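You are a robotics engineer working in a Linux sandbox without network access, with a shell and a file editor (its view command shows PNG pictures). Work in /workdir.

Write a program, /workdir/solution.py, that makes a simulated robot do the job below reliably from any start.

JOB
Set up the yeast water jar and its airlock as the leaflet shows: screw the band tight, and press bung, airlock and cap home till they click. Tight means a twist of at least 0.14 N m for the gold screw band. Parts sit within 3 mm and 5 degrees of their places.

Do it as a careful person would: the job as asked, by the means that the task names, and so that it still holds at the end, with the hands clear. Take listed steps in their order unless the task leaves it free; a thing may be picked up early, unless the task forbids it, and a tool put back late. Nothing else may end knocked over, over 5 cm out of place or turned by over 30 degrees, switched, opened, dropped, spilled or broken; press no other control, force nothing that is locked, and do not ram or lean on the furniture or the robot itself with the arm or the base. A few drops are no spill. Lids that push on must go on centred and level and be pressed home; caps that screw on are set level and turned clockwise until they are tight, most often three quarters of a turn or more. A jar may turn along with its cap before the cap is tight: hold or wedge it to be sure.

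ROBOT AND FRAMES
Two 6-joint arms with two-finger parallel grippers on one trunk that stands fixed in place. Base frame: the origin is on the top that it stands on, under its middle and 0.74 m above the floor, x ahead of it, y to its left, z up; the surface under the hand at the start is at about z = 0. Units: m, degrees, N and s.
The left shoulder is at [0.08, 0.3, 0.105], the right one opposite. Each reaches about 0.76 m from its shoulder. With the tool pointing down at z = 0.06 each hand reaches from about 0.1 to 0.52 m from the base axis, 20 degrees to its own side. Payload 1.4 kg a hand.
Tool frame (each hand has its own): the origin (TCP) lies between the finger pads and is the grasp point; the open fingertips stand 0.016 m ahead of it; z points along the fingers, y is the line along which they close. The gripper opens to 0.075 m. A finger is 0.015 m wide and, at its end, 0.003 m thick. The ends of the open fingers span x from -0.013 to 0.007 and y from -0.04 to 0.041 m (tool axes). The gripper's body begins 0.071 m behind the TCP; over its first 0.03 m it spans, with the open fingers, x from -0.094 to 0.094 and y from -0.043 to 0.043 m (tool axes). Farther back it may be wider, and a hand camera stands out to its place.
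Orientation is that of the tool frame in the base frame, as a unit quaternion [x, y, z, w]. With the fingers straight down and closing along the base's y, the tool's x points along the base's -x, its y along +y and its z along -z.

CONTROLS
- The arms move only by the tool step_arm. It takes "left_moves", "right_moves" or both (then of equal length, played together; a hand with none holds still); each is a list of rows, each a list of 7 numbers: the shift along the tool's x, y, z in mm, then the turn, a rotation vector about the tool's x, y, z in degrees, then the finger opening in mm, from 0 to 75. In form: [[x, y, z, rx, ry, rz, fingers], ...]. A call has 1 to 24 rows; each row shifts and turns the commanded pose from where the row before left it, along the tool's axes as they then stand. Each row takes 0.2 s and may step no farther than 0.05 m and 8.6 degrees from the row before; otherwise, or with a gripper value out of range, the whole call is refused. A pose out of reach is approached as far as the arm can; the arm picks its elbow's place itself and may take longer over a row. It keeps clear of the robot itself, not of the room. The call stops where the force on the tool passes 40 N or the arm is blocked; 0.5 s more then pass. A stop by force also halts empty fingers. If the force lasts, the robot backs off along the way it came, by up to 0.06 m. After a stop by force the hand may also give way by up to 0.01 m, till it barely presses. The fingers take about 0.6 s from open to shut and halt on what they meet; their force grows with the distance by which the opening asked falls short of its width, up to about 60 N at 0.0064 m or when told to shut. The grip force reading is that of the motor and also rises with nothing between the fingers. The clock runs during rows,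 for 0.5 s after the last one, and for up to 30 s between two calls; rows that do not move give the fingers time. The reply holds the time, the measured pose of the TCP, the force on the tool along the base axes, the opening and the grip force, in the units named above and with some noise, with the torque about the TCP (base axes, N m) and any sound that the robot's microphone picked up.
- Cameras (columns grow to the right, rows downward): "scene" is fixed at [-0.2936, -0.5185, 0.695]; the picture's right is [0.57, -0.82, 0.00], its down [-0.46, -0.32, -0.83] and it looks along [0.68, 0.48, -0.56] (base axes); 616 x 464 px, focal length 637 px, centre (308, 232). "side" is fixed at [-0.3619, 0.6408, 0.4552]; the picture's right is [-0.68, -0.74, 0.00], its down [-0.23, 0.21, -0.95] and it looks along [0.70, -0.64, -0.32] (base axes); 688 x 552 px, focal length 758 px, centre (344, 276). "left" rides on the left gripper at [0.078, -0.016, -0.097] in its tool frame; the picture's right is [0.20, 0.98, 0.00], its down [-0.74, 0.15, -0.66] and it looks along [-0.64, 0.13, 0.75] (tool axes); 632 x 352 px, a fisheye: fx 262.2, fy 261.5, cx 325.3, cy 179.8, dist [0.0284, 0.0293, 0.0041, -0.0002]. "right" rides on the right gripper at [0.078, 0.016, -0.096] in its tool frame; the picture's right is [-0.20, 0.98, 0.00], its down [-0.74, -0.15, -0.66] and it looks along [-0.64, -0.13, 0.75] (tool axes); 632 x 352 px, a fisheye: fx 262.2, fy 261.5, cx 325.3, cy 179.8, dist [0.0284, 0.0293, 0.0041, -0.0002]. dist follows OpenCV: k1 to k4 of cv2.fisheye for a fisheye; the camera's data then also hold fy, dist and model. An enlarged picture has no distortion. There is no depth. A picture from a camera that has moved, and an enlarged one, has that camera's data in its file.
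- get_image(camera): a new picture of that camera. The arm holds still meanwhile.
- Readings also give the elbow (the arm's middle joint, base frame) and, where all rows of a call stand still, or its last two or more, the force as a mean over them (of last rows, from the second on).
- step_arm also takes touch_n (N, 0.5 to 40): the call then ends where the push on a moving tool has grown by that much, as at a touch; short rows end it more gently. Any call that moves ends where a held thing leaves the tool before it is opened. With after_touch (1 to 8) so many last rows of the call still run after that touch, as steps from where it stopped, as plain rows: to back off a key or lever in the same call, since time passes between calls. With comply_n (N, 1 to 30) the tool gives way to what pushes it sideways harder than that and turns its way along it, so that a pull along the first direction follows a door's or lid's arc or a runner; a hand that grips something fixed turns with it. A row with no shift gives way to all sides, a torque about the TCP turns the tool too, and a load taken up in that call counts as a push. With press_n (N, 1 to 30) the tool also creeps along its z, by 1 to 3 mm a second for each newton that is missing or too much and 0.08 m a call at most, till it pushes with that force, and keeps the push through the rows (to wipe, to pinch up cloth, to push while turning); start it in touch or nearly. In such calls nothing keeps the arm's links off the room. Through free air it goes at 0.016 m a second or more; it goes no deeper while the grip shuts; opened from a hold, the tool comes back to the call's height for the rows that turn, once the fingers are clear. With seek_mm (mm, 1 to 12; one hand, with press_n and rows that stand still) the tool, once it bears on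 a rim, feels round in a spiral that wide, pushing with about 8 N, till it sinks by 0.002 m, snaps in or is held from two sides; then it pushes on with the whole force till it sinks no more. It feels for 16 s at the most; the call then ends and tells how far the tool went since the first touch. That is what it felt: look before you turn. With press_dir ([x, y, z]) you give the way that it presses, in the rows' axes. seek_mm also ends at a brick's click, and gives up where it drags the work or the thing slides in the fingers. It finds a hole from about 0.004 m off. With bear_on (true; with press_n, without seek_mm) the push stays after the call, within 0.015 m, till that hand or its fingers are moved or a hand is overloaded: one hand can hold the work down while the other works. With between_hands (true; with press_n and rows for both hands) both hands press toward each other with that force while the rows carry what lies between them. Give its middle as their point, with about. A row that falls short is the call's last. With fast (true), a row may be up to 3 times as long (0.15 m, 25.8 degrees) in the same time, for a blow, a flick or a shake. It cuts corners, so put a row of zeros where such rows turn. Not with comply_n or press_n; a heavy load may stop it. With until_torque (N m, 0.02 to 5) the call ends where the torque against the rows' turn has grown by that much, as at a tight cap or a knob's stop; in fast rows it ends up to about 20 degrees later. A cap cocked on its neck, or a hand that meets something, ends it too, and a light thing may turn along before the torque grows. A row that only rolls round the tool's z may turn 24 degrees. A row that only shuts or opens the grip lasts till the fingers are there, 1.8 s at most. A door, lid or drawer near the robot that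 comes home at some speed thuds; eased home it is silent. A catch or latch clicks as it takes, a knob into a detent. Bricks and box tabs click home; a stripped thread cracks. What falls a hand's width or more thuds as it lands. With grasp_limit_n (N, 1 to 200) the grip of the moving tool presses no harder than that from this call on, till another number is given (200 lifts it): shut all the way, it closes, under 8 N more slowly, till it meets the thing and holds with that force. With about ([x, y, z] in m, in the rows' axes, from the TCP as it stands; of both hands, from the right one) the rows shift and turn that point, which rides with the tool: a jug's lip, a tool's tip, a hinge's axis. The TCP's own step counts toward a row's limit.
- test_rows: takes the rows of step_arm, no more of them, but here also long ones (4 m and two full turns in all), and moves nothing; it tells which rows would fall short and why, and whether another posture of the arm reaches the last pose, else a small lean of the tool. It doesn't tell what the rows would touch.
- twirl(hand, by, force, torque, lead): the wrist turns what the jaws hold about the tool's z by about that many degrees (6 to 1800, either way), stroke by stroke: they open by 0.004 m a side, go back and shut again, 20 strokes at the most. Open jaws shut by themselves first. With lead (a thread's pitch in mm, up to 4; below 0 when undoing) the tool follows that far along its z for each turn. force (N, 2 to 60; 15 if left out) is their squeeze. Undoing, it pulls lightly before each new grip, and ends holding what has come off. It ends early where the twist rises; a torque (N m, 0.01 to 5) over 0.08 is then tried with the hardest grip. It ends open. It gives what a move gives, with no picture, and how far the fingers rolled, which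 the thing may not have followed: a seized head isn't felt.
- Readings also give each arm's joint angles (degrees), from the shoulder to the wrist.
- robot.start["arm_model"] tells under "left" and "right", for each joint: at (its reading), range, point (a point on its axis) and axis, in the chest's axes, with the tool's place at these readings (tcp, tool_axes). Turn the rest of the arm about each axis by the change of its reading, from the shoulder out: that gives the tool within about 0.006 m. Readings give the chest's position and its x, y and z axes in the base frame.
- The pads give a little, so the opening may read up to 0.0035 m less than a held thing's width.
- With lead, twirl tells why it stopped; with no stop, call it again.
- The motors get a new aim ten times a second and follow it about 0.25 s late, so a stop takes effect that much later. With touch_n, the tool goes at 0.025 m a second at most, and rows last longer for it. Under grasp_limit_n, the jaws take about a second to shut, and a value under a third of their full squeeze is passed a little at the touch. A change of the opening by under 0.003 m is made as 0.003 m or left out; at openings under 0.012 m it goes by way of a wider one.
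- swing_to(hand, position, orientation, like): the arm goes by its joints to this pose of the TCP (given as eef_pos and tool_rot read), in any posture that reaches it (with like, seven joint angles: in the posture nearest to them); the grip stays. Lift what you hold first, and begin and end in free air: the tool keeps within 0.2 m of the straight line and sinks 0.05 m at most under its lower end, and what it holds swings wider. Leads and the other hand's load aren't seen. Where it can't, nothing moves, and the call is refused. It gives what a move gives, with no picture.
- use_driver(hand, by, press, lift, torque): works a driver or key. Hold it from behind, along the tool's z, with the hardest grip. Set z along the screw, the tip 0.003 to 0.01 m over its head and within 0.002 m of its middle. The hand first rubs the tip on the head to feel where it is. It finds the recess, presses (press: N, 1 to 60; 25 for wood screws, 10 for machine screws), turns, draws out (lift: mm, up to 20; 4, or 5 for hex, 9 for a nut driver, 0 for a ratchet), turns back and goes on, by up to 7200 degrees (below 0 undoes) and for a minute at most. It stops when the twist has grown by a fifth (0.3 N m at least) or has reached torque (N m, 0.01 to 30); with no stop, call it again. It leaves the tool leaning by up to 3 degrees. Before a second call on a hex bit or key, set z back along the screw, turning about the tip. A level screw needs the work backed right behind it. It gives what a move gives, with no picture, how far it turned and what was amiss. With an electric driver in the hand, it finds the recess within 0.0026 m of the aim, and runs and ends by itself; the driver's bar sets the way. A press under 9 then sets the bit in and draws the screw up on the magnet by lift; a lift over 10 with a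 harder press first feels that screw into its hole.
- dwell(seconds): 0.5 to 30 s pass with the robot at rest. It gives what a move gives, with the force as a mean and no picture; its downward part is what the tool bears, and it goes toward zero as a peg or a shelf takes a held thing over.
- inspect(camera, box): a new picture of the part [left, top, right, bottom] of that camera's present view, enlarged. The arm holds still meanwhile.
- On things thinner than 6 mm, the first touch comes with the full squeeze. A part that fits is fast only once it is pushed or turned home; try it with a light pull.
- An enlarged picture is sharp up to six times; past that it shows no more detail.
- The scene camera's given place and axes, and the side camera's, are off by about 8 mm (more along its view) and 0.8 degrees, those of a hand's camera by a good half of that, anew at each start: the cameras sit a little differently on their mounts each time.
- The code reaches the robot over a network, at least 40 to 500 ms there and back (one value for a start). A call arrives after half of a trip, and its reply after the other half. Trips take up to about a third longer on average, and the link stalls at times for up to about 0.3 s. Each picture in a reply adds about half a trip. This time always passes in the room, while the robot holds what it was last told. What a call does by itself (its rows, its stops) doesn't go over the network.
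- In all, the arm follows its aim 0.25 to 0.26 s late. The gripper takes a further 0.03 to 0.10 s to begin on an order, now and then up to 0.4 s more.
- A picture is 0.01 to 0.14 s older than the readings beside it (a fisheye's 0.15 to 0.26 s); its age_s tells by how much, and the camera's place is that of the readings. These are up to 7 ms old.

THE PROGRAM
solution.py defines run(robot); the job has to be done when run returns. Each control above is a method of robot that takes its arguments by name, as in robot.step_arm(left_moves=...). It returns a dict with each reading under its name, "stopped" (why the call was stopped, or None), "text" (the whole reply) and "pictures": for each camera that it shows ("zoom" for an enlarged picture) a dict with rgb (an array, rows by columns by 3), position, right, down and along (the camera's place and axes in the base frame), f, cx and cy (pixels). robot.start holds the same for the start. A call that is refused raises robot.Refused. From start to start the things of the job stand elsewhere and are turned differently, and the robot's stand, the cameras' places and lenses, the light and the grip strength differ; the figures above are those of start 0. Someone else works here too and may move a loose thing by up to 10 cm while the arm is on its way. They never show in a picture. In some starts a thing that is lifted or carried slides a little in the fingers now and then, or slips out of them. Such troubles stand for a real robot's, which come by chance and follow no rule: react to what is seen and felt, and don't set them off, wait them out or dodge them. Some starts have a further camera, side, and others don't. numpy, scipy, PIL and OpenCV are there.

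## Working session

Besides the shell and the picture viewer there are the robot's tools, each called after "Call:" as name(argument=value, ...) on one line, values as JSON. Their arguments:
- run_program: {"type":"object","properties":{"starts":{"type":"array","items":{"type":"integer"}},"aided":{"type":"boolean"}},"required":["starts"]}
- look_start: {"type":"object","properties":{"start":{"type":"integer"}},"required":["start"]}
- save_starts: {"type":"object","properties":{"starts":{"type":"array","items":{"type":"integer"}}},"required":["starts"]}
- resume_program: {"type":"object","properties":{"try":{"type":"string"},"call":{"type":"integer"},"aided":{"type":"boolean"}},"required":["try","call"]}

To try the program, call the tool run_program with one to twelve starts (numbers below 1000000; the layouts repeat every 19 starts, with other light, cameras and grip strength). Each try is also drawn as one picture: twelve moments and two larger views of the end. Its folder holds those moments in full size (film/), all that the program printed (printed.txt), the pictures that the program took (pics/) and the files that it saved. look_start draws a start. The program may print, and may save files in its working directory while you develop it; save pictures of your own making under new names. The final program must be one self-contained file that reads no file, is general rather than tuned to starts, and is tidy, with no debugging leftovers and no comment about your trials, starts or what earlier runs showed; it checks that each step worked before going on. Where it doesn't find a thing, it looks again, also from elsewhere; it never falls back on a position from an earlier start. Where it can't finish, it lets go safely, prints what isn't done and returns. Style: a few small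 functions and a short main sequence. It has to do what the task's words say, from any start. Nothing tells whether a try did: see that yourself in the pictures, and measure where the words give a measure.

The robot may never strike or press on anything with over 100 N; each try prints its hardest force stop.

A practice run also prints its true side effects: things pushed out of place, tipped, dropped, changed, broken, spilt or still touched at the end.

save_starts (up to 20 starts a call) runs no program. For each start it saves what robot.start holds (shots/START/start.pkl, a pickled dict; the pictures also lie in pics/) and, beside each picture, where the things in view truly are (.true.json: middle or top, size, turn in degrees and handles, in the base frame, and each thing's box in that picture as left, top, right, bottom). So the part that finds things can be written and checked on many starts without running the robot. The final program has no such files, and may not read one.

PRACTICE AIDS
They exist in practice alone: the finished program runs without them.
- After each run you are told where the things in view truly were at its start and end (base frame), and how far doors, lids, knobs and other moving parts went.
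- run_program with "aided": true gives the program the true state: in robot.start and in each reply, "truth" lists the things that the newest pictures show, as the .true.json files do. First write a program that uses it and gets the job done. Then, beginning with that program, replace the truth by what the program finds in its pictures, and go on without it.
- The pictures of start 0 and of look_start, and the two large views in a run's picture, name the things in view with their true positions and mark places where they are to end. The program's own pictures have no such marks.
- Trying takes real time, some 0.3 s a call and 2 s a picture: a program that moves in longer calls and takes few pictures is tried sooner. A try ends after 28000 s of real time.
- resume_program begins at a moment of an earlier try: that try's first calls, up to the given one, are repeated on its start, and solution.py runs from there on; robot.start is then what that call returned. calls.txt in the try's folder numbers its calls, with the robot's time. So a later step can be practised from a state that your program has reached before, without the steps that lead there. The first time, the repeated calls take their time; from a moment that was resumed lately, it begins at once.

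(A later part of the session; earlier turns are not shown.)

```bash
cd /workdir; cat src/c_see.py src/d_cell.py
```

```text
# ---------------------------------------------------------------- outlines in pictures

def camera_pose(picture):
    axes = np.array([picture['right'], picture['down'], picture['along']]).T
    return pose(Rotation.from_matrix(axes).as_matrix(), picture['position'])


class View:
    """A picture with its camera's pose, and the hand that took it."""

    def __init__(self, picture, T, arm=None):
        self.rgb, self.pose, self.arm = picture['rgb'], T, arm
        self.f = np.array([picture['f'], picture.get('fy', picture['f'])])
        self.centre, self.size = np.array([picture['cx'], picture['cy']]), np.array(self.rgb.shape[1::-1])
        self.fisheye = [*picture['dist'][::-1], 1] if picture.get('model') == 'fisheye' else None
        if arm:
            self.q, self.slack, self.gap = arm.q.copy(), arm.slack.copy(), arm.gap
            self.smooth = cv2.GaussianBlur(self.rgb.astype(np.float32) / 255, (0, 0), 0.8)

    def project(self, points):
        local = (points - self.pose[:3, 3]) @ self.pose[:3, :3]
        if self.fisheye is None:
            return self.centre + self.f * local[..., :2] / np.maximum(local[..., 2:], 1e-3)
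        angle = np.arctan2(norm(local[..., :2], axis=-1, keepdims=True), local[..., 2:])
        return self.centre + self.f * unit(local[..., :2]) * angle * np.polyval(self.fisheye, angle ** 2)

    def covers(self, pixels):
        inside = ((pixels > 4) & (pixels < self.size - 4)).all(-1)
        return inside if self.fisheye is None else inside & (norm(pixels - self.centre, axis=-1) < 300)

    def sample(self, image, pixels):
        flat = (pixels - 0.5).astype(np.float32).reshape(-1, 1, 2)
        parts = [cv2.remap(image, flat[i:i + 30000], None, cv2.INTER_LINEAR, borderMode=cv2.BORDER_REPLICATE)
                 for i in range(0, len(flat), 30000)]
        return np.concatenate(parts).reshape(pixels.shape[:-1] + image.shape[2:])


class Thing:
    """A thing shaped by a closed profile of (radius, height, core) in mm: a square core, grown by the radius."""

    def __init__(self, name, profile, clear=False, faint=(), long=1.0, weight=0.0):
        self.name, self.clear, self.faint, self.weight = name, clear, faint, weight
        self.profile = np.array([(*corner, 0)[:3] for corner in profile], float) * MM
        self.stretch = np.array([1, long])
        self.rounding, _, self.core = self.profile[(self.profile[:, 0] + self.profile[:, 2]).argmax()]
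        self.radius, self.height = self.rounding + self.core, self.profile[:, 1].max()
        self.middle = UP * self.height / 2
        self.pose, self.squash = None, np.ones(3)

    def centre(self):
        return apply(self.pose, self.middle)

    def radial(self, points, core):
        d = np.abs(points[..., :2]) - np.asarray(core)[..., None] * self.stretch
        return norm(np.maximum(d, 0), axis=-1) + np.minimum(d.max(-1), 0)

    def distance(self, points):
        """Roughly how far points lie outside the thing's hull."""
        local = apply(inv(self.pose), points)
        return np.maximum(self.radial(local, self.core) - self.rounding, np.abs(local[..., 2] - self.middle[2]) - self.middle[2])

    def contains(self, points):
        near = self.distance(points) < 0
        local = apply(inv(self.pose), points[near]) / self.squash
        inside = np.zeros(len(local), bool)
        for a, b in zip(self.profile, np.roll(self.profile, -1, 0)):
            if a[1] != b[1]:
                t = (local[:, 2] - a[1]) / (b[1] - a[1])
                inside ^= (t >= 0) & (t < 1) & (self.radial(local, a[2] + t * (b[2] - a[2])) < a[0] + t * (b[0] - a[0]) - 1e-4)
        near[near] = inside
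        return near

    def outline(self, eye, step):
        """Points on the thing's edges and contours as seen from the eye, and their directions (own frame)."""
        points, directions, eye = [], [], eye / self.squash
        along = lambda length: (np.arange(int(length / step + 0.3)) + 0.5)[:, None] / max(int(length / step + 0.3), 1)
        for i, ((r, z, c), (r2, z2, c2)) in enumerate(zip(self.profile, np.roll(self.profile, -1, 0))):
            for quarter in range(4) if r + c > 0 else ():
                R = turn(2, quarter * np.pi / 2)
                corner, other = (np.r_[(R @ v)[:2] * self.stretch, 0] for v in ([1, 1, 0], [1, -1, 0]))
                if i not in self.faint:
                    angle = (quarter + along(r * np.pi / 2)[:, 0]) * np.pi / 2
                    ring, side = turn(2, angle), along(c * norm(corner - other))
                    points += [c * corner + r * ring[:, :, 0] + z * UP, c * (other + side * (corner - other)) + r * R[:, 0] + z * UP]
                    directions += [ring[:, :, 1], 0 * side + R[:, 1]]
                if z != z2 and r2 + c2 > 0:
                    sight = eye - c * corner
                    graze = (r + (r2 - r) * (eye[2] - z) / (z2 - z)) / norm(sight[:2])
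                    for out in turn(2, heading(sight) + np.array([-1, 1]) * np.arccos(np.clip(graze, -1, 1)))[:, :, 0]:
                        if abs(graze) < 1 and (out * corner >= 0).all() or r == r2 == 0:
                            a, b, t = c * corner + r * out + z * UP, c2 * corner + r2 * out + z2 * UP, along(abs(z2 - z))
                            points.append(a + t * (b - a))
                            directions.append(0 * t + unit(b - a))
        return np.vstack(points) * self.squash, np.vstack(directions) * self.squash


def unhidden(eye, points, things=(), hands=()):
    """Which points the eye sees past these things and grippers (pose, gap)."""
    reach = np.r_[np.arange(0.6, 20, 0.8), np.arange(20, 140, 3)][:, None] * MM
    rays = points[:, None] + unit(eye - points)[:, None] * reach
    seen = np.ones(len(points), bool)
    for thing in things:
        if not thing.clear:
            seen &= ~thing.contains(rays).any(1)
    for T, gap in hands:
        rays = points[:, None] + (eye - points)[:, None] * np.r_[np.linspace(0, 0.1, 12), np.linspace(0.12, 0.9, 50)][:, None]
        seen &= hand_distance(apply(inv(T), rays), gap).min(1) > 1 * MM
    return seen


def visible_outline(view, thing, others=(), hands=(), spacing=7):
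    eye = view.pose[:3, 3]
    points, directions = thing.outline(apply(inv(thing.pose), eye), spacing * norm(eye - thing.centre()) / view.f[0])
    keep = view.covers(view.project(apply(thing.pose, points)))
    own = (view.pose @ inv(view.arm.eye()), view.gap)
    keep[keep] = unhidden(eye, apply(thing.pose, points[keep]), {thing, *others}, [own, *hands])
    return points[keep], directions[keep]


def in_picture(view, T, points, directions):
    """The pixels of outline points, and the outline's normals there."""
    pixels = view.project(apply(T, points))
    along = unit(view.project(apply(T, points + 1e-4 * directions)) - pixels)
    return pixels, along[..., ::-1] * [-1, 1]


def contrast(a, b):
    """The step between two colours, with a change of hue counting for more than one of shade."""
    step = (a - b) / ((a + b) / 2 + 0.16)
    shade = step.mean(-1)
    return np.sqrt(shade ** 2 + 4 * ((step - shade[..., None]) ** 2).sum(-1))


def nearest_edges(view, pixels, normals, reach):
    """How far along each normal the picture has an edge, and how clear that is."""
    s = np.arange(-reach - 1, reach + 1.01, 0.5)
    lines = pixels[:, None] + s[:, None] * normals[:, None]
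    colours = sum(view.sample(view.smooth, lines + side * normals[:, None, ::-1] * [1, -1]) for side in (-2, 0, 2)) / 3
    strength = contrast(colours[:, 2:], colours[:, :-2])
    before, at, after, s = strength[:, :-2], strength[:, 1:-1], strength[:, 2:], s[2:-2]
    peak = np.where((at >= before) & (at > after) & (at > 0.006), at, 0)
    best = np.arange(len(pixels)), (peak / (peak + 0.03) * np.exp(-1.4 * (s / reach) ** 2)).argmax(1)
    offset = s[best[1]] + 0.25 * (before - after)[best] / np.minimum((before - 2 * at + after)[best], -1e-9)
    return np.where(peak[best] > 0, offset, 0), (peak[best] / (peak[best] + 0.02)) ** 2


def sensitivity(view, T, world, normals):
    """How the outline's pixels move along their normals with a twist of the frame T."""
    pixels = view.project(world)
    pull = np.stack([((view.project(world + 1e-6 * axis) - pixels) * normals).sum(1) for axis in np.eye(3)], 1) / 1e-6
    return np.c_[pull @ T[:3, :3], np.cross(world - T[:3, 3], pull) @ T[:3, :3]]


def fit(views, things, free, others=(), hands=(), reaches=(10, 7, 5, 3, 2, 2)):
    """Lays the things' outlines on the pictures' edges by moving the things and views in free (item: spread).
    Returns the share of each thing's outline that lies on an edge."""
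    items, first = list(free), [item.pose for item in free]
    prior = np.concatenate(list(free.values())) ** -2.0
    for count, reach in enumerate(reaches):
        if count % 3 == 0:
            outlines = [(view, thing, *visible_outline(view, thing, [*things, *others], hands)) for view in views for thing in things]
            outlines = [outline for outline in outlines if len(outline[2])]
            if not outlines:
                return np.zeros(len(things))
        rows = []
        for view, thing, points, directions in outlines:
            pixels, normals = in_picture(view, thing.pose, points, directions)
            J = [sensitivity(view, item.pose, apply(thing.pose, points), normals) * (1 if item is thing else -1)
                 if item in (thing, view) else np.zeros((len(points), 6)) for item in items]
            rows.append((np.hstack(J), *nearest_edges(view, pixels, normals, reach), np.full(len(points), things.index(thing))))
        J, offset, clarity, owner = map(np.concatenate, zip(*rows))
        moved = np.concatenate([untwist(inv(T) @ item.pose) for T, item in zip(first, items)])
        step = np.zeros(len(prior))
        for scale in reach / np.array([1, 2, 4, 4, 5]):
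            weight = clarity / (1 + ((J @ step - offset) / scale) ** 2) ** 2 / scale ** 2
            step = np.linalg.solve(J.T @ (J * weight[:, None]) + np.diag(prior), J.T @ (weight * offset) - prior * moved)
        for item, x in zip(items, step.reshape(-1, 6)):
            item.pose = item.pose @ twist(x)
    hit = (np.abs(J @ step - offset) < 0.8) & (clarity > 0.1)
    return np.array([hit[owner == k].sum() / max((owner == k).sum(), 10) for k in range(len(things))])


def search(views, thing, poses, shifts, blur, others=(), hands=()):
    """Each pose at the shift where the thing's outline meets the most edges, best first."""
    found, images = [], [cv2.GaussianBlur(view.smooth, (0, 0), blur) for view in views]
    for T in poses:
        thing.pose, total, count = T, np.zeros(len(shifts)), 0
        for view, image in zip(views, images):
            points, directions = visible_outline(view, thing, others, hands, spacing=4 * blur)
            pick = random.permutation(len(points))[:160]
            if len(pick):
                pixels, normals = in_picture(view, shifted(T, shifts), points[pick], directions[pick])
                across, along = (contrast(view.sample(image, pixels + blur * n), view.sample(image, pixels - blur * n)) ** 2
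                                 for n in (normals, normals[..., ::-1] * [1, -1]))
                total += (np.maximum((across - along) / (across + along + 0.03 ** 2), 0) ** 2 * view.covers(pixels)).sum(1)
                count += len(pick)
        found.append((total.max() / max(count, 20), shifted(T, shifts[total.argmax()])))
    return [T for _, T in sorted(found, key=lambda entry: -entry[0])]


def locate(views, thing, poses, shifts, blur, freedom, others=(), hands=(), tries=4):
    """Fits the thing from the likeliest poses and keeps the best fit. Returns the share of its outline on edges."""
    fits = []
    for thing.pose in search(views, thing, poses, shifts, blur, others, hands)[:tries]:
        reaches = np.r_[np.geomspace(4 * blur, 3, 7), 2, 2]
        fits.append((fit(views, [thing], {thing: freedom}, others, hands, reaches)[0], thing.pose))
    share, thing.pose = max(fits, key=lambda entry: entry[0])
    return share


def sideways(view, point, reach, step):
    """Shifts of a point across the line of sight."""
    ahead = unit(point - view.pose[:3, 3])
    across = unit(np.cross(ahead, UP))
    return grid(*[np.arange(-reach, reach + 1e-6, step)] * 2) @ [across, np.cross(ahead, across)]


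# ---------------------------------------------------------------- the things

def make_things():
    """Shapes stand on z = 0, as in the finished jar. Colours are log(red/green), log(blue/green) against the board."""
    things = [
        Thing('board', [(0, 0), (1, 0, 169), (1, 12, 169), (0, 12)], faint=[1], long=419 / 169),
        Thing('rest', [(0, 0), (2, 0, 33), (2, 22, 33), (5.5, 22), (5.5, 2), (0, 2)], faint=[1]),
        Thing('stand', [(0, 0), (12.5, 0, 52.5), (12.5, 40, 52.5), (0, 40, 29.73), (0, 12.5, 29.73), (0, 12.5)], faint=[1]),
        Thing('jar', [(0, 2.5), (4.1, 2.5, 21.1), (4.1, 87, 21.1), (0, 87), (0, 0), (7, 0, 20.3), (8.5, 1.5, 20.3), (8.5, 95, 20.3),
                      (23.4, 105), (23.4, 126), (19.5, 126), (19.5, 105), (0, 105)], clear=True, faint=[5], weight=3.5),
        Thing('strainer', [(0, 0), (18, 0), (18.8, 0.8), (18.8, 23.4), (22.5, 23.4), (23.25, 24.2), (23.25, 28.2), (22.45, 29),
                           (17.3, 29), (16.5, 28.2), (16.5, 2), (0, 2)]),
        Thing('disc', [(9, 0), (15, 0), (15.8, 0.8), (15.8, 6.2), (23, 6.2), (23, 8.7), (13.5, 8.7), (13.5, 19.2), (12.7, 20),
                       (9.8, 20), (9, 19.2)]),
        Thing('band', [(24, 0), (27.5, 0), (28.4, 0.9), (28.5, 20), (28.1, 20.5), (18.3, 20.5), (18, 20.1), (18, 18), (24, 18)]),
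        Thing('bung', [(5, 0), (8, 0), (8.8, 0.8), (8.8, 12), (13.2, 12), (14, 12.8), (14, 22.2), (13.2, 23), (6.2, 23), (5, 22)]),
        Thing('airlock', [(0, 0), (4.1, 0), (4.9, 0.8), (4.9, 19), (19, 19), (19, 22.6), (19, 75), (17, 75), (17, 22.6), (5, 22.6),
                          (5, 58.1), (4.1, 59), (0, 59)], clear=True, faint=[8]),
        Thing('float', [(10.5, 0), (11.2, 0), (12, 0.8), (12, 33.6), (10.6, 35), (0, 35), (0, 33), (10.5, 33)]),
        Thing('cap', [(19.5, 0), (22, 0), (22.55, 0.6), (22.55, 11), (21.5, 12), (0, 12), (0, 10), (19.5, 10)])]
    return {thing.name: thing for thing in things}


COLOURS = {'stand': (-0.29, 0.29)}


# ---------------------------------------------------------------- keeping clear

def hand_spheres(gap):
    """The gripper as (x, y, z, radius) in the tool frame."""
    finger = [(x, side * (gap / 2 / MM + y), z, 0)
              for z, back, thick in [(16, -4, 3), (8, -11, 4), (0, -17, 6), (-12, -27, 10), (-25, -38, 14), (-40, -55, 19), (-55, -94, 25)]
              for x in np.linspace(back, 7, int((7 - back) / 12) + 2) for y in (0, thick) for side in (-1, 1)]
    palm = [(x, y, -73, 15) for x in np.linspace(-82, -5, 5) for y in np.linspace(-1, 1, 5) * (12 + gap / 2 / MM)]
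    return np.array(finger + palm + [(-44, 0, z, 32) for z in (-105, -135, -165)] + [(35, 0, -102, 20), (75, 0, -100, 30)]) * MM


LINK_SPHERES = [(0, 0, -70, 65), (0, 0, 0, 60), (1, 0, 70, 45), (1, 0, 135, 45), (1, 0, 200, 45), (2, 0, 0, 55),
                (2, -55, 40, 50), (2, -60, 110, 45), (2, -60, 180, 45), (3, 0, 0, 50), (3, -60, 74, 40)]


def arm_spheres(arm, q, gap):
    """Middles and radii of spheres that fill the links, the gripper and what it holds."""
    frames, hand = arm.frames(q), hand_spheres(gap)
    if arm.held:
        rings = grid(np.arange(8) * np.pi / 4, np.linspace(0, arm.held.height, 4))
        out = turn(2, rings[:, 0])[:, :, 0]
        load = out * arm.held.rounding + np.round(out) * arm.held.core + rings[:, 1:] * UP
        hand = np.vstack([hand, np.c_[apply(arm.grip, load), np.zeros(len(load))]])
    links = [apply(frames[i], np.array([[x, 0, z]]) * MM) for i, x, z, _ in LINK_SPHERES]
    return np.concatenate([*links, apply(frames[6], hand[:, :3])], -2), np.r_[np.array(LINK_SPHERES)[:, 3] * MM, hand[:, 3]]


class Cell:
    """The two arms and what is known about the things."""

    def __init__(self, robot):
        self.arms = [Arm(robot, 'left'), Arm(robot, 'right')]
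        self.things = make_things()
        self.surveyed = False

    def __getattr__(self, name):
        return self.things[name]

    def other(self, arm):
        return self.arms[arm is self.arms[0]]

    def standing(self, *but):
        held = [arm.held for arm in self.arms]
        return [thing for thing in self.things.values() if thing.pose is not None and thing not in (*held, *but)]

    def hands(self):
        return [(arm.tool(), arm.gap) for arm in self.arms]

    def clearance(self, arm, q, gap=None, ignore=(), other_q=None):
        """The least distance between the arm at q (one or many) and everything else."""
        points, radii = arm_spheres(arm, q, arm.gap if gap is None else gap)
        root, points, root_radii, radii = points[..., :5, :], points[..., 7:, :], radii[:5], radii[7:]
        x, y, z = np.moveaxis(points, -1, 0)
        gaps = [z, np.hypot(x + 0.03, y) - 0.08]
        if self.surveyed:
            far, side, _ = np.moveaxis(apply(inv(self.board.pose), points) - [0.175, 0, 0], -1, 0)
            gaps += [0.89 * (0.5 * z - far), np.maximum(0.44 - np.abs(side), z - 0.14)]      # leaflet, things beside the board
            gaps += [thing.distance(points) for thing in self.standing(*ignore)]
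        else:
            gaps += [z - 0.14, 0.89 * (0.5 * z + 0.49 - x)]
        other, other_radii = arm_spheres(self.other(arm), self.other(arm).q if other_q is None else other_q, 75 * MM)
        coarse = (other_radii > 0) | (np.arange(len(other)) % 5 == 0)
        squares = (points ** 2).sum(-1)[..., None] - 2 * points @ other[coarse].T + (other[coarse] ** 2).sum(-1)
        gaps.append((np.sqrt(np.abs(squares)) - other_radii[coarse]).min(-1) - 20 * MM)
        own = (norm(points[..., 4:, None, :] - root[..., None, :, :], axis=-1) - root_radii).min(-1) - radii[4:]
        return np.minimum((np.min(gaps, 0) - radii).min(-1), own.min(-1))

    def passable(self, arm, a, b, margin):
        """Whether the joints can go straight from a to b; close to an end, its own clearance will do."""
        travel = 0.45 * np.abs(b - a)[:4].sum() + 0.15 * np.abs(b - a)[4:].sum()
        t = np.linspace(0, 1, int(travel / 0.02) + 3)
        path = a + t[:, None] * (b - a)
        if arm.held is self.jar and (arm.tool(path) @ arm.grip)[:, 2, 2].min() < np.cos(12 * DEG):
            return False
        gaps = self.clearance(arm, path)
        return (gaps > np.minimum(margin, np.minimum(gaps[0] + 0.1 * travel * t, gaps[-1] + 0.1 * travel * (1 - t)) - 1e-3)).all()

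    def waypoints(self, arm, goal, count):
        """Postures high up and about the way to the goal, nearest first."""
        T = arm.tool(arm.q + random.uniform(-0.1, 1.1, (count, 1)) * (goal - arm.q))
        out = (T[:, :3, 3] - arm.base[:3, 3]) * [1, 1, 0]
        p = T[:, :3, 3] + UP * random.uniform(0, 0.2, (count, 1)) + out * random.uniform(-0.4, 0.1, (count, 1))
        tilt = np.arccos(-T[:, 2, 2]) + random.uniform(-10, 30, count) * DEG
        R = aimed(heading(T[:, :3, 1]) - np.pi / 2, tilt)
        if arm.held is self.jar:
            R = turn(2, heading(T[:, :3, 1]) - heading(arm.tool()[:3, 1])) @ arm.tool()[:3, :3]
        q = arm.joints(pose(R, p))
        if arm.held is not self.jar:
            folded = random.uniform([0, -35, 70, 30, -30, -30], [0, 15, 110, 85, 30, 30], (count // 4, 6)) * DEG
            q[::4] = folded + [1, 0, 0, 0, 0.3, 0.7] * (arm.q + random.uniform(-0.2, 1.2, (count // 4, 1)) * (goal - arm.q))
        q = q[room(q) > 2 * DEG]
        q = q[self.clearance(arm, q) > 25 * MM]
        return q[np.argsort(effort(q - arm.q) + effort(q - goal))]

    def route(self, arm, goal):
        for margin in (20 * MM, 10 * MM):
            if self.passable(arm, arm.q, goal, margin):
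                return [goal]
            first, last = [], []
            vias = self.waypoints(arm, goal, 600)
            for via in [*vias[:30], *random.permutation(vias[30:])[:50]]:
                ends = self.passable(arm, arm.q, via, margin), self.passable(arm, via, goal, margin)
                if all(ends):
                    return [via, goal]
                first, last = first + [via] * int(ends[0]), last + [via] * int(ends[1])
            for a in first[:8]:
                for b in last[:8]:
                    if self.passable(arm, a, b, margin):
                        return [a, b, goal]
        raise Trouble(f'the {arm.side} arm has no free way')

    def travel(self, arm, goal):
        for q in self.route(arm, goal):
            arm.go(q, 0.5 if arm.held is self.jar else 0.8)

    def park(self, arm):
        if effort(arm.q - parked(arm)) > 0.2:
            self.travel(arm, parked(arm))

    def viewpoints(self, arm, point, distances, elevations, count=20000):
        """Postures whose camera has the point ahead of the fingers, and the camera's places."""
        pick = lambda low, high: random.uniform(low, high, count)
        R = aimed(heading(point - arm.base[:3, 3]) + pick(-80, 80) * DEG, pick(-15, 70) * DEG) @ turn(2, pick(-40, 40) * DEG)
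        sight = unit(np.c_[pick(-0.45, 0.45), pick(-0.45, -0.2), np.ones(count)]) * pick(*distances)[:, None]
        T = pose(R, point - (R @ apply(arm.eye(), sight)[..., None])[..., 0])
        q, eyes = arm.joints(T), (T @ arm.eye())[:, :3, 3]
        elevation = np.arcsin(unit(eyes - point)[:, 2]) / DEG
        keep = (room(q) > 4 * DEG) & (elevation > elevations[0]) & (elevation < elevations[1])
        q, eyes = q[keep][:400], eyes[keep][:400]
        keep = self.clearance(arm, q) > 25 * MM
        return q[keep], eyes[keep]


def effort(change):
    return norm(change * [2, 2, 2, 1, 1, 0.5], axis=-1)


def parked(arm):
    return posture(arm, 0.25, 0.25, 45, 45, 25)


def posture(arm, reach, height, bearing, head, tilt):
    """Joints for a TCP at this reach and height; bearing and heading (degrees) count toward the arm's own side."""
    p = arm.base[:3, 3] * [1, 1, 0] + turn(2, arm.sign * bearing * DEG) @ [reach, 0, height]
    return arm.joints(pose(aimed(arm.sign * head * DEG, tilt * DEG), p))
```

```bash
cd /workdir; cat src/e_find.py src/f_pick.py
```

```text
# ---------------------------------------------------------------- finding things

def hues(rgb):
    logs = np.log(cv2.GaussianBlur(rgb.astype(np.float32), (0, 0), 1.0) + 8)
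    return logs[..., [0, 2]] - logs[..., 1:2]


def seen_hues(view, points):
    """The hues at these points, and which of them the picture shows past the fingers."""
    pixels = view.project(points)
    seen = view.covers(pixels) & (view.sample(view.smooth, pixels).max(-1) > 0.08)
    rays = view.pose[:3, 3] + unit(points[seen] - view.pose[:3, 3])[:, None] * np.arange(0.06, 0.17, 0.004)[:, None]
    seen[seen] = hand_distance(apply(view.arm.eye() @ inv(view.pose), rays), view.gap).min(1) > 3 * MM
    return view.sample(hues(view.rgb), pixels), seen


def colour_spots(views, thing, height, size):
    """Places at this height where the views show the thing's colour over about this size, best first."""
    step, xs, ys = 0.005, np.arange(0.08, 0.58, 0.005), np.arange(-0.55, 0.65, 0.005)
    points = grid(xs, ys, [height])
    votes, weights = np.zeros(len(points)), np.full(len(points), 1.0)
    for view in views:
        hue, seen = seen_hues(view, points)
        colour = np.array(COLOURS[thing.name])
        weight = seen / norm(points - view.pose[:3, 3], axis=1) ** 2
        votes += weight * np.exp(-(norm(hue - view.arm.wood - colour, axis=1) / (0.35 * norm(colour))) ** 2)
        weights += weight
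    score = cv2.GaussianBlur((votes / weights).reshape(len(xs), -1), (0, 0), size / step / 3).ravel()
    spots = []
    while len(spots) < 4 and score.max() > 0.05:
        spots.append(points[score.argmax()])
        score[norm(points - spots[-1], axis=1) < size + 0.02] = 0
    return spots


def overview(cell, arm):
    """Pictures of the whole board from one arm."""
    views = []
    for place in [(0.22, 0.18, 12, 12, 8), (0.24, 0.19, -25, -25, 12), (0.27, 0.20, -60, -70, 16)]:
        cell.travel(arm, posture(arm, *place))
        views.append(arm.look())
    middle = grid(np.arange(0.24, 0.46, 0.01), np.arange(-0.2, 0.35, 0.01), [BOARD_TOP])
    arm.wood = np.median(np.vstack([hue[seen] for hue, seen in (seen_hues(view, middle) for view in views)]), 0)
    return views


def sight_stand(view, stand, rough):
    """Where this view has the stand, in the camera's frame; rough says that its place is known only roughly."""
    known = stand.pose
    poses = [shifted(known @ pose(turn(2, yaw * DEG)), depth * MM * view.pose[:3, 2])
             for yaw in (np.arange(-45, 45, 6) if rough else (-3, 0, 3)) for depth in (-24, -12, 0, 12, 24)]
    shifts = sideways(view, stand.centre(), *((0.04, 0.004) if rough else (0.024, 0.002)))
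    share = locate([view], stand, poses, shifts, 4, spread(20, 5), tries=5)
    found, stand.pose = stand.pose, known
    return inv(view.pose) @ found if share > 0.66 else None


def adjust_arms(cell, sights):
    """Finds the arms' errors and the stand's place that explain the sights best. Returns the worst misfit."""
    stand = cell.stand.pose

    def misfits(x):
        placed, out = stand @ twist(np.array([*x[48:50], 0, 0, 0, x[50]])), []
        for arm, errors in zip(cell.arms, x[:48].reshape(2, -1) * ERROR_SPREAD):
            if any(view.arm is arm for view, _ in sights):
                q, slack, seen = map(np.array, zip(*[(view.q, view.slack, T) for view, T in sights if view.arm is arm]))
                off = inv(placed) @ arm.frames(q, errors, slack)[6] @ arm.eye(errors) @ seen
                out.append(untwist(squared(off) @ pose(p=0.04 * UP)) - np.r_[0.04 * UP, 0, 0, 0])
        return np.r_[(np.vstack(out) / spread(0.4, 0.12)).ravel(), x[:48]]

    solved = least_squares(misfits, np.r_[np.concatenate([arm.errors / ERROR_SPREAD for arm in cell.arms]), 0, 0, 0])
    for arm, errors in zip(cell.arms, solved.x[:48].reshape(2, -1) * ERROR_SPREAD):
        arm.errors = errors
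    cell.stand.pose = stand @ twist(np.array([*solved.x[48:50], 0, 0, 0, solved.x[50]]))
    return np.abs(solved.fun[:-48]).max()


def squared(T):
    """The pose turned about its own z by the quarter turns that bring it nearest to no turn."""
    angle = heading(T[..., :3, 0])
    return T @ pose(turn(2, wrap(angle, np.pi / 2) - angle))


def calibrate(cell, arm, sights, count=7):
    """Views the stand from postures that differ as much as they can."""
    tried = []
    while sum(view.arm is arm for view, _ in sights) < count:
        if len(tried) > 2 * count:
            raise Trouble('the stand is not where it seemed to be')
        known = sum(view.arm is arm for view, _ in sights)
        q, _ = cell.viewpoints(arm, cell.stand.centre(), (0.22, 0.35), (30, 80))
        novelty = np.min([norm((q - old) * [2, 2, 2, 1, 1.5, 0.7], axis=1) for old in tried], 0) if known > 1 else 0
        tried.append(q[(novelty - 0.15 * effort(q - arm.q) + random.uniform(0, 0.02, len(q))).argmax()])
        cell.travel(arm, tried[-1])
        view = arm.look(cell.stand.centre(), 0.28 if known < 2 else 0.21)
        seen = sight_stand(view, cell.stand, not known)
        if seen is not None:
            sights.append((view, seen))
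            misfit = adjust_arms(cell, sights)


def rise(cell):
    for arm in cell.arms:
        T = arm.tool()
        arm.go(arm.joints(pose(T[:3, :3] @ turn(1, -12 * DEG), [*T[:2, 3], 0.19])), 0.6)
        cell.park(arm)
        arm.synchronise()


def note(*a):
    print(*[np.round(x, 2) if isinstance(x, (float, np.ndarray)) else x for x in a])


# ---------------------------------------------------------------- picking up

class Step:
    """How a part is held and put on its base. Heights (mm) are those of its foot on the base: where it
    enters, where it is let go and where it sits. The pad point (x, z) grips its axis at grip_height."""

    def __init__(self, part, base, entry, release, seat, grip_height, width, pad, tilts, squeeze, push=0):
        self.part, self.base, self.squeeze, self.push = part, base, squeeze, push
        self.entry, self.release, self.seat, self.grip_height, self.width = np.array([entry, release, seat, grip_height, width]) * MM
        self.pad, self.tilts = np.array([pad[0], 0, pad[1]]) * MM, np.array(tilts) * DEG
        self.back = pose(p=-UP * (45 * MM + part.height - self.grip_height))
        self.spins = np.arange(0, 360, 90 if part.core else 6) * DEG

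    def grip(self, tilt):
        R = aimed(0, tilt)
        return inv(pose(R, self.grip_height * UP - R @ self.pad))

    def over_base(self, height, spin=0.0):
        return self.base.pose @ pose(turn(2, spin), height * UP)


def make_steps(cell):
    low, steep = np.arange(5, 41, 5), np.r_[-90:-29:5, 30:91:5]
    return [Step(cell.jar, cell.stand, 40, 12.5, 12.5, 80, 57.6, (0, 5), np.arange(25, 81, 5), 40),
            Step(cell.strainer, cell.jar, 126, 109.5, 102.6, 21, 46.5, (3, 15), low, 15),
            Step(cell.disc, cell.strainer, 29, 22.8, 22.8, 13.5, 27, (3, 15), low, 25),
            Step(cell.band, cell.disc, 8.7, -8.3, -8.3, 8, 57, (3, 15), low, 25),
            Step(cell.bung, cell.disc, 20, 8, 8, 16.5, 28, (3, 15), low, 8, push=30),
            Step(cell.airlock, cell.bung, 23, 4, 4, 52, 38, (0, 5), steep, 15, push=30),
            Step(cell.float, cell.airlock, 75, 53, 26, 31, 24, (3, 11), np.r_[low[:5], steep], 15),
            Step(cell.cap, cell.airlock, 75, 65, 65, 5.5, 45, (3, 15), low, 15, push=30)]


def strain(q):
    """How awkward a posture is; infinite out of reach."""
    cost = (8 * DEG / room(q)) ** 2 + (q[..., 4] / (45 * DEG)) ** 2 + (q[..., 5] / (110 * DEG)) ** 2 + (35 * DEG / q[..., 2]) ** 4
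    return np.where(room(q) > 1.5 * DEG, cost, np.inf)


def hold_costs(cell, arm, step, tools, gap, push=0):
    """What speaks against each of these tool poses for taking or leaving the part."""
    q = arm.joints(np.stack([tools, tools @ step.back, shifted(tools, 40 * MM * UP)]))
    pushing = q[0] + arm.yielding(q[0], -push * UP, (0, 0, 0))
    cost = strain(np.concatenate([q, [pushing]])).mean(0)
    able = np.isfinite(cost)
    for ignore, wanted in [((step.part,), 1 * MM), ((step.part, cell.board), 6 * MM)] if able.any() else ():
        free = cell.clearance(arm, q[:2, able], gap, ignore, parked(cell.other(arm))).min(0)
        cost[able] += np.where(free > 0.3 * MM, wanted / free, np.inf)
    return cost


def plan_grasp(cell, step):
    """The arm, its opening, the grip and the part's spins at both ends that suit best."""
    plans = []
    for arm in cell.arms:
        for tilt in step.tilts:
            grip = step.grip(tilt)
            there = hold_costs(cell, arm, step, step.over_base(step.release, step.spins) @ inv(grip), step.width + 8 * MM, step.push)
            for margin in (8 * MM, 4 * MM) if np.isfinite(there.min()) else ():
                opening = step.width + 2 * margin
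                here = hold_costs(cell, arm, step, step.part.pose @ pose(turn(2, step.spins)) @ inv(grip), opening)
                cost = here.min() + there.min() + 8 * MM / margin + ((abs(tilt) - 25 * DEG) / (50 * DEG)) ** 2
                plans.append((cost, arm, opening, grip, step.spins[here.argmin()], step.spins[there.argmin()], tilt))
    best = min(plans, key=lambda plan: plan[0], default=[np.inf])
    if not np.isfinite(best[0]):
        raise Trouble(f'no hand can take the {step.part.name} as it lies')
    note('plan', step.part.name, best[0], best[1].side, best[2] / MM, best[-1] / DEG)
    return best[1:-1]


def field(thing):
    return np.hypot(thing.height, 2 * thing.radius) + 25 * MM


def pick(cell, step):
    """Lifts the part. Returns the arm that has it, and the spin at which to set it on its base."""
    part = step.part
    arm, opening, grip, spin, final_spin = plan_grasp(cell, step)
    grasp = lambda: part.pose @ pose(turn(2, spin)) @ inv(grip)
    cell.park(cell.other(arm))
    arm.jaws(75 * MM)
    cell.travel(arm, arm.joints(grasp() @ step.back))
    view, expected = arm.look(part.centre(), field(part) + 15 * MM), part.pose
    share = locate([view], part, [expected], sideways(view, part.centre(), 12 * MM, 0.8 * MM), 3, spread(5, 3), cell.standing())
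    note('pregrasp', share, untwist(inv(expected) @ part.pose) / spread(1, 1), arm.q / DEG)
    if share < (0.25 if part.clear else 0.45):
        raise Trouble(f'the {part.name} is not where it was')
    arm.opening = opening
    arm.go(arm.joints(grasp() @ step.back))
    arm.go(arm.joints(shifted(grasp(), 2 * MM * UP)), 0.25)
    arm.settle(grasp(), np.eye(4), 0.9 * MM)
    arm.jaws(0, step.squeeze)
    arm.relax()
    note('gripped', arm.gap / MM, untwist(inv(grasp()) @ arm.tool()) / spread(1, 1))
    if not -7 * MM < arm.gap - step.width < 1.5 * MM:
        raise Trouble(f'the {part.name} is not between the fingers')
    arm.held, arm.grip = part, inv(arm.tool()) @ part.pose @ pose(turn(2, spin))
    arm.go(arm.joints(shifted(arm.tool(), 40 * MM * UP)), 0.3)
    note('lifted', arm.gap / MM, arm.force, (arm.aim - arm.q) / DEG)
    return arm, final_spin
```

```bash
cd /workdir; cat src/g_place.py; cat solution.py; cat dev/rec.py dev/tr.py
```

```text
# ---------------------------------------------------------------- putting on

def watch(cell, arm, step):
    """Brings the other arm's camera to where it sees the joint from the side."""
    watcher, point = cell.other(arm), step.over_base(step.entry)[:3, 3]
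    q, eyes = cell.viewpoints(watcher, point, (0.17, 0.3), (8, 35), 60000)
    own = heading((arm.tool() @ arm.eye())[:3, 3] - point)
    cost = 3 * np.abs(np.cos(heading(eyes - point) - own)) + norm(eyes - point, axis=1) / 0.15 + 0.3 * strain(q)
    for k in np.argsort(cost)[:10]:
        try:
            return cell.travel(watcher, q[k])
        except Trouble:
            continue
    raise Trouble(f'the {watcher.side} camera cannot get to see the {step.base.name}')


def gauge(cell, arm, step, point, size):
    """Both cameras' views of the joint, each set right by the things that stand there."""
    stack = [thing for thing in cell.stack[-3:] if thing is not step.part]
    hidden, views = [*cell.stack, step.part], []
    for looker in (arm, cell.other(arm)):
        view, base = looker.look(point, size), step.base.pose
        found = search([view], step.base, [base], sideways(view, point, 7 * MM, 0.4 * MM), 2, hidden, cell.hands())[0]
        view.pose, step.base.pose = shifted(view.pose, base[:3, 3] - found[:3, 3]), base
        share = fit([view], stack, {view: spread(1.5, 0.3)}, hidden, cell.hands(), (6, 4, 3, 2))
        note(' gauge', looker.side, (base - found)[:3, 3] / MM, share)
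        views.append(view)
    return views, stack


def measure(cell, arm, step, rough):
    """Finds where the held part is over its base; rough allows for its having slid in the fingers."""
    part, tool = step.part, arm.tool()
    part.pose, part.squash[1] = tool @ arm.grip, min(1, (arm.gap + 1.5 * MM) / step.width)
    point = (part.pose[:3, 3] + step.over_base(step.entry)[:3, 3]) / 2 + UP * min(part.height, 0.06) / 4
    views, stack = gauge(cell, arm, step, point, 0.13 if part is cell.jar else 0.1)
    tool = views[0].pose @ inv(arm.eye())
    pivot = tool @ pose(p=step.pad)
    poses = [pivot @ pose(turn(1, angle * DEG)) @ inv(pivot) @ (tool @ arm.grip if rough else part.pose) for angle in (range(-12, 13, 3) if rough else [0])]
    reach = np.arange(-6, 6.1, 0.5) if rough else np.arange(-1.5, 1.6, 0.5)
    shifts = grid(reach, np.arange(-1.5, 1.6, 0.5), reach) * MM @ tool[:3, :3].T
    locate(views, part, poses, shifts, 2, spread(3, 3), cell.stack, cell.hands(), 3)
    free = {part: spread(3, 3), **{view: spread(1, 0.2) for view in views}, **{thing: spread(0.2, 0.2) for thing in stack}}
    share = fit(views, [part, *stack], free, cell.stack, cell.hands(), (3, 2, 2))
    note(' measure', share, untwist(inv(arm.tool() @ arm.grip) @ part.pose) / spread(1, 1), 'on base', untwist(inv(step.base.pose) @ part.pose) / spread(1, 1))
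    SHOW(views, [part, *stack], cell)
    arm.grip = inv(arm.tool()) @ part.pose


def aligned(arm, step, height):
    """The held part's pose on its base's axis at this height, with its spin changed as little as may be."""
    spin = heading((inv(step.base.pose) @ arm.tool() @ arm.grip)[:3, 0])
    return step.over_base(height, spin - wrap(spin, np.pi / 2) if step.part.core else spin)


def foot_height(arm, step):
    return (inv(step.base.pose) @ arm.tool() @ arm.grip)[2, 3]


def hover(cell, arm, step, spin):
    """Holds the part just over its base, so that a dip of the shoulder alone takes it in."""
    cell.travel(arm, arm.joints(step.over_base(step.entry + 25 * MM, spin) @ inv(arm.grip)))
    arm.go(arm.joints(step.over_base(step.entry + 15 * MM, spin) @ inv(arm.grip)), 0.3)
    watch(cell, arm, step)
    measure(cell, arm, step, True)
    arm.go(arm.joints(aligned(arm, step, step.entry + 5 * MM) @ inv(arm.grip)), 0.15)
    for count in range(4):
        if arm.settle(aligned(arm, step, step.entry), arm.grip, 0.35 * MM, np.arange(6) != 1) and count:
            break
        measure(cell, arm, step, False)


def dip(arm, step):
    swing = arm.correction(aligned(arm, step, step.entry - 5 * MM), arm.grip)[0][1]
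    start = arm.q + arm.load(arm.q)
    arm.play(start + np.linspace(FRICTION[1], FRICTION[1] + swing, 6)[:, None] * (np.arange(6) == 1))
    note('dip', (inv(step.base.pose) @ arm.tool() @ arm.grip)[:3, 3] / MM, step.entry / MM, arm.force)


def bear(arm, step, height, force):
    """Aims the held part down to this height, and pushes straight down with this force besides."""
    q = arm.joints(aligned(arm, step, height) @ inv(arm.grip))
    ahead = FRICTION * np.clip((q - arm.q) / (0.5 * DEG), -1, 1)
    aim = q + ahead + arm.load(q) + arm.yielding(q, -force * UP, arm.grip[:3, 3])
    arm.play(arm.glide(arm.aim, aim, 0.15))
    now = inv(aligned(arm, step, 0)) @ arm.tool() @ arm.grip
    note('bear', force, height / MM, untwist(now) / spread(1, 1), arm.force, arm.gap / MM, [l for l in arm.reply['text'].split('\n') if not l.startswith(('left', 'right', 'chest', 'time'))])


def let_go(cell, arm, step):
    arm.play(arm.glide(arm.aim, arm.q, 0.3))
    step.part.pose, step.part.squash[1], arm.held = arm.tool() @ arm.grip, 1, None
    arm.jaws(step.width + 16 * MM)
    arm.go(arm.joints(arm.tool() @ step.back), 0.3)


def check(cell, arm, step):
    """Where the part sits, against where it should."""
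    part = step.part
    seat = part.pose = step.over_base(step.seat, heading((inv(step.base.pose) @ part.pose)[:3, 0]))
    views, stack = gauge(cell, arm, step, step.over_base(step.entry + min(part.height, 0.06) / 4)[:3, 3], 0.13 if part is cell.jar else 0.1)
    locate(views, part, [seat], grid(*[np.arange(-1, 1.1, 0.5)] * 2, np.arange(-3, 14, 0.5)) * MM, 2, spread(2, 2), cell.stack, cell.hands())
    free = {part: spread(2, 2), **{view: spread(1, 0.2) for view in views}, **{thing: spread(0.2, 0.2) for thing in stack}}
    share = fit(views, [part, *stack], free, cell.stack, cell.hands(), (3, 2, 2))
    note('check', part.name, share, untwist(inv(seat) @ part.pose) / spread(1, 1))
    SHOW(views, [part, *stack], cell)


def SHOW(*a):
    pass


def twist_felt(arm, trailing):
    """The torque about the upright through the held part that the joints' lag behind their aim amounts to."""
    frames = arm.frames()
    J = jacobian(frames, (frames[6] @ arm.grip)[:3, 3])
    return np.linalg.solve(J.T, STIFFNESS * (arm.aim - arm.q - trailing))


def stroke_range(cell, arm, step):
    """The part's spins, from here on clockwise, that the arm can follow."""
    spins = -np.arange(0, 200, 5) * DEG
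    tools = aligned(arm, step, foot_height(arm, step)) @ pose(turn(2, spins)) @ inv(arm.grip)
    q = arm.joints(tools)
    able = (room(q) > 4 * DEG) & (cell.clearance(arm, q, ignore=cell.stack) > 5 * MM)
    return spins[:np.argmin(able)] if not able.all() else spins


import sys;sys.path.insert(0,'/workdir/dev')
from main import *
from rec import *
import tr,os,time
def truth(cell,L,names):
    for n in names:
        t=L[n];th=cell.things[n];R=turn(2,t['yaw']*DEG+(np.pi/2 if n=='board' else 0))@turn(1,-t['tilt']*DEG)
        th.pose=pose(R,np.array(t['centre'])-R@th.middle+cell.off)
def run(robot):
    robot=Counting(robot);L=tr.layout(int(os.getcwd().split('start')[-1].split('_')[0]))
    if robot.start['time_s']>1: cell,k=restore(robot);[setattr(t,'squash',np.ones(3)) for t in cell.things.values()]
    else:
        cell=Cell(robot);rise(cell);sights=[];views=[]
        for arm in cell.arms:
            TAG[0]='over';views+=overview(cell,arm)
            if cell.stand.pose is None:
                p=colour_spots(views,cell.stand,.05,.13)[0];cell.stand.pose=pose(p=[*p[:2],BOARD_TOP])
            TAG[0]='cal';calibrate(cell,arm,sights);cell.park(arm)
        cell.off=(cell.stand.pose[:3,3]-L['stand']['centre'])*[1,1,0];note(cell.off*1e3)
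        truth(cell,L,[n for n in L if n!='stand']);cell.surveyed=True;cell.stack=[cell.stand];dump(robot,cell)
    TAG[0]='work'
    try: work(cell)
    finally: dump_sent()
def work(cell):
    steps=make_steps(cell)
    for i,step in enumerate(steps[len(cell.stack)-1:]):
        if i: checkpoint(cell,step.part.name)
        arm,spin=pick(cell,step)
        hover(cell,arm,step,spin)
        dip(arm,step)
        bear(arm,step,step.release,0)
        if step.push:
            bear(arm,step,step.release,3);arm.jaws(0,60 if step.part is not cell.bung else 30)
            for F in (6,10,14,18,22,26,30):
                bear(arm,step,step.release,F)
                if 'click' in arm.reply['text']: break
        let_go(cell,arm,step);check(cell,arm,step);cell.stack.append(step.part)
    checkpoint(cell,'end')
"""development: records every picture"""
import pickle,main,numpy as np
np.set_printoptions(linewidth=200,suppress=True,precision=2)
REC=[];TAG=['']
_look=main.Arm.look
def look(self,*a):
    v=_look(self,*a)
    p=dict(rgb=v.rgb,f=v.f[0],fy=v.f[1],cx=v.centre[0],cy=v.centre[1])
    if v.fisheye: p.update(model='fisheye',dist=np.array(v.fisheye[:4][::-1]))
    REC.append(dict(tag=TAG[0],side=self.side,pic=p,q=v.q,slack=v.slack,gap=v.gap,pose=v.pose.copy(),errors=self.errors.copy(),t=self.reply['time_s']));v.n=len(REC)-1
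    return v
main.Arm.look=look
def dump(robot,cell,**k): pickle.dump(dict(start=robot.start,rec=REC,errors=[a.errors for a in cell.arms],poses={n:t.pose for n,t in cell.things.items()},**k),open('rec.pkl','wb'))
def load(d):
    D=pickle.load(open(d+'/rec.pkl','rb'))
    class R: start=D['start']
    cell=main.Cell(R)
    for a,e in zip(cell.arms,D['errors']): a.errors=e
    for n,T in D['poses'].items(): cell.things[n].pose=T
    V=[]
    for r in D['rec']:
        a=cell.arms[r['side']=='right'];a.q,a.slack,a.gap=r['q'],r['slack'],r['gap']
        v=main.View(r['pic'],a.tool()@a.eye(),a);v.tag=r['tag'];v.r=r;V.append(v)
    return cell,V,D
def draw(v,things,others=(),hands=(),scale=1,spacing=6):
    import cv2
    im=cv2.resize(v.rgb,None,fx=scale,fy=scale,interpolation=cv2.INTER_CUBIC).copy()
    for t in things:
        P,_=main.visible_outline(v,t,[*things,*others],hands,spacing)
        for p in (v.project(main.apply(t.pose,P))*scale).astype(int): im[p[1],p[0]]=(0,255,255)
    return im
import os
SHOWN=[0]
def SHOW(views,things,cell):
    from mont import mont
    mont([draw(v,things,cell.stack,cell.hands()) for v in views],'show%02d.png'%SHOWN[0],cols=2,w=632,h=632);print('  -> show%02d'%SHOWN[0]);SHOWN[0]+=1
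main.SHOW=SHOW
class Counting:
    """counts the calls, for checkpoints"""
    def __init__(s,r): s.r=r;s.start=r.start;s.n=0;s.Refused=r.Refused;s.last=r.start
    def __getattr__(s,k):
        def f(**a):
            s.n+=1;o=getattr(s.r,k)(**a)
            if 'left_eef_pos' in o: s.last=o
            return o
        return f
def checkpoint(cell,name,**k):
    rb=cell.arms[0].robot;cell.arms[0].relax()
    keep=[(a.robot,a.reply) for a in cell.arms]
    for a in cell.arms: a.robot=None;a.reply={'time_s':a.reply['time_s']}
    os.makedirs('/workdir/cp',exist_ok=True)
    pickle.dump((cell.__dict__,k,rb.n),open('/workdir/cp/%s_%.2f.pkl'%(os.getcwd().split('start')[-1],rb.last['time_s']),'wb'))
    for a,(r,p) in zip(cell.arms,keep): a.robot,a.reply=r,p
    print('CHECKPOINT',name,'call',rb.n,'t',rb.last['time_s'])
def restore(rb):
    import glob
    fs=glob.glob('/workdir/cp/%s_*.pkl'%os.getcwd().split('start')[-1].split('_')[0]);t=rb.start['time_s']
    f=min(fs,key=lambda f:abs(float(f.split('_')[-1][:-4])-t));print('restore',f,t)
    d,k,rb.n=pickle.load(open(f,'rb'));cell=main.Cell.__new__(main.Cell);cell.__dict__.update(d)
    for a in cell.arms: a.robot=rb;a.read(rb.start)
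    return cell,k
SENT=[]
_send=main.Arm.send
def send(self,aims,**k):
    q0,a0=self.q.copy(),self.aim.copy();r=_send(self,aims,**k)
    SENT.append(dict(side=self.side,q0=q0,a0=a0,aims=np.array(aims),q=self.q.copy(),load=self.load(self.q),held=self.held and self.held.name,by=[sys._getframe(i).f_code.co_name for i in (1,2,3)],stop=r,force=self.force,text=self.reply['text']))
    return r
import sys,atexit
main.Arm.send=send
def dump_sent(): pickle.dump(SENT,open('sent.pkl','wb'))
import json,glob,numpy as np
NAMES=dict(stand='blue jar stand',jar='yeast water jar',strainer='green-rimmed raisin strainer',disc='white lid disc',band='gold screw band',bung='rubber bung',airlock='clear airlock',float='yellow float',cap='blue vent cap',rest='airlock rest',board='airlock board')
def layout(s):
    th={}
    for f in glob.glob(f'/workdir/shots/{s%19}/pics/*.true.json'):
        for t in json.load(open(f))['things']: th[t['name']]=t
    return {k:th.get(n) for k,n in NAMES.items()}
```

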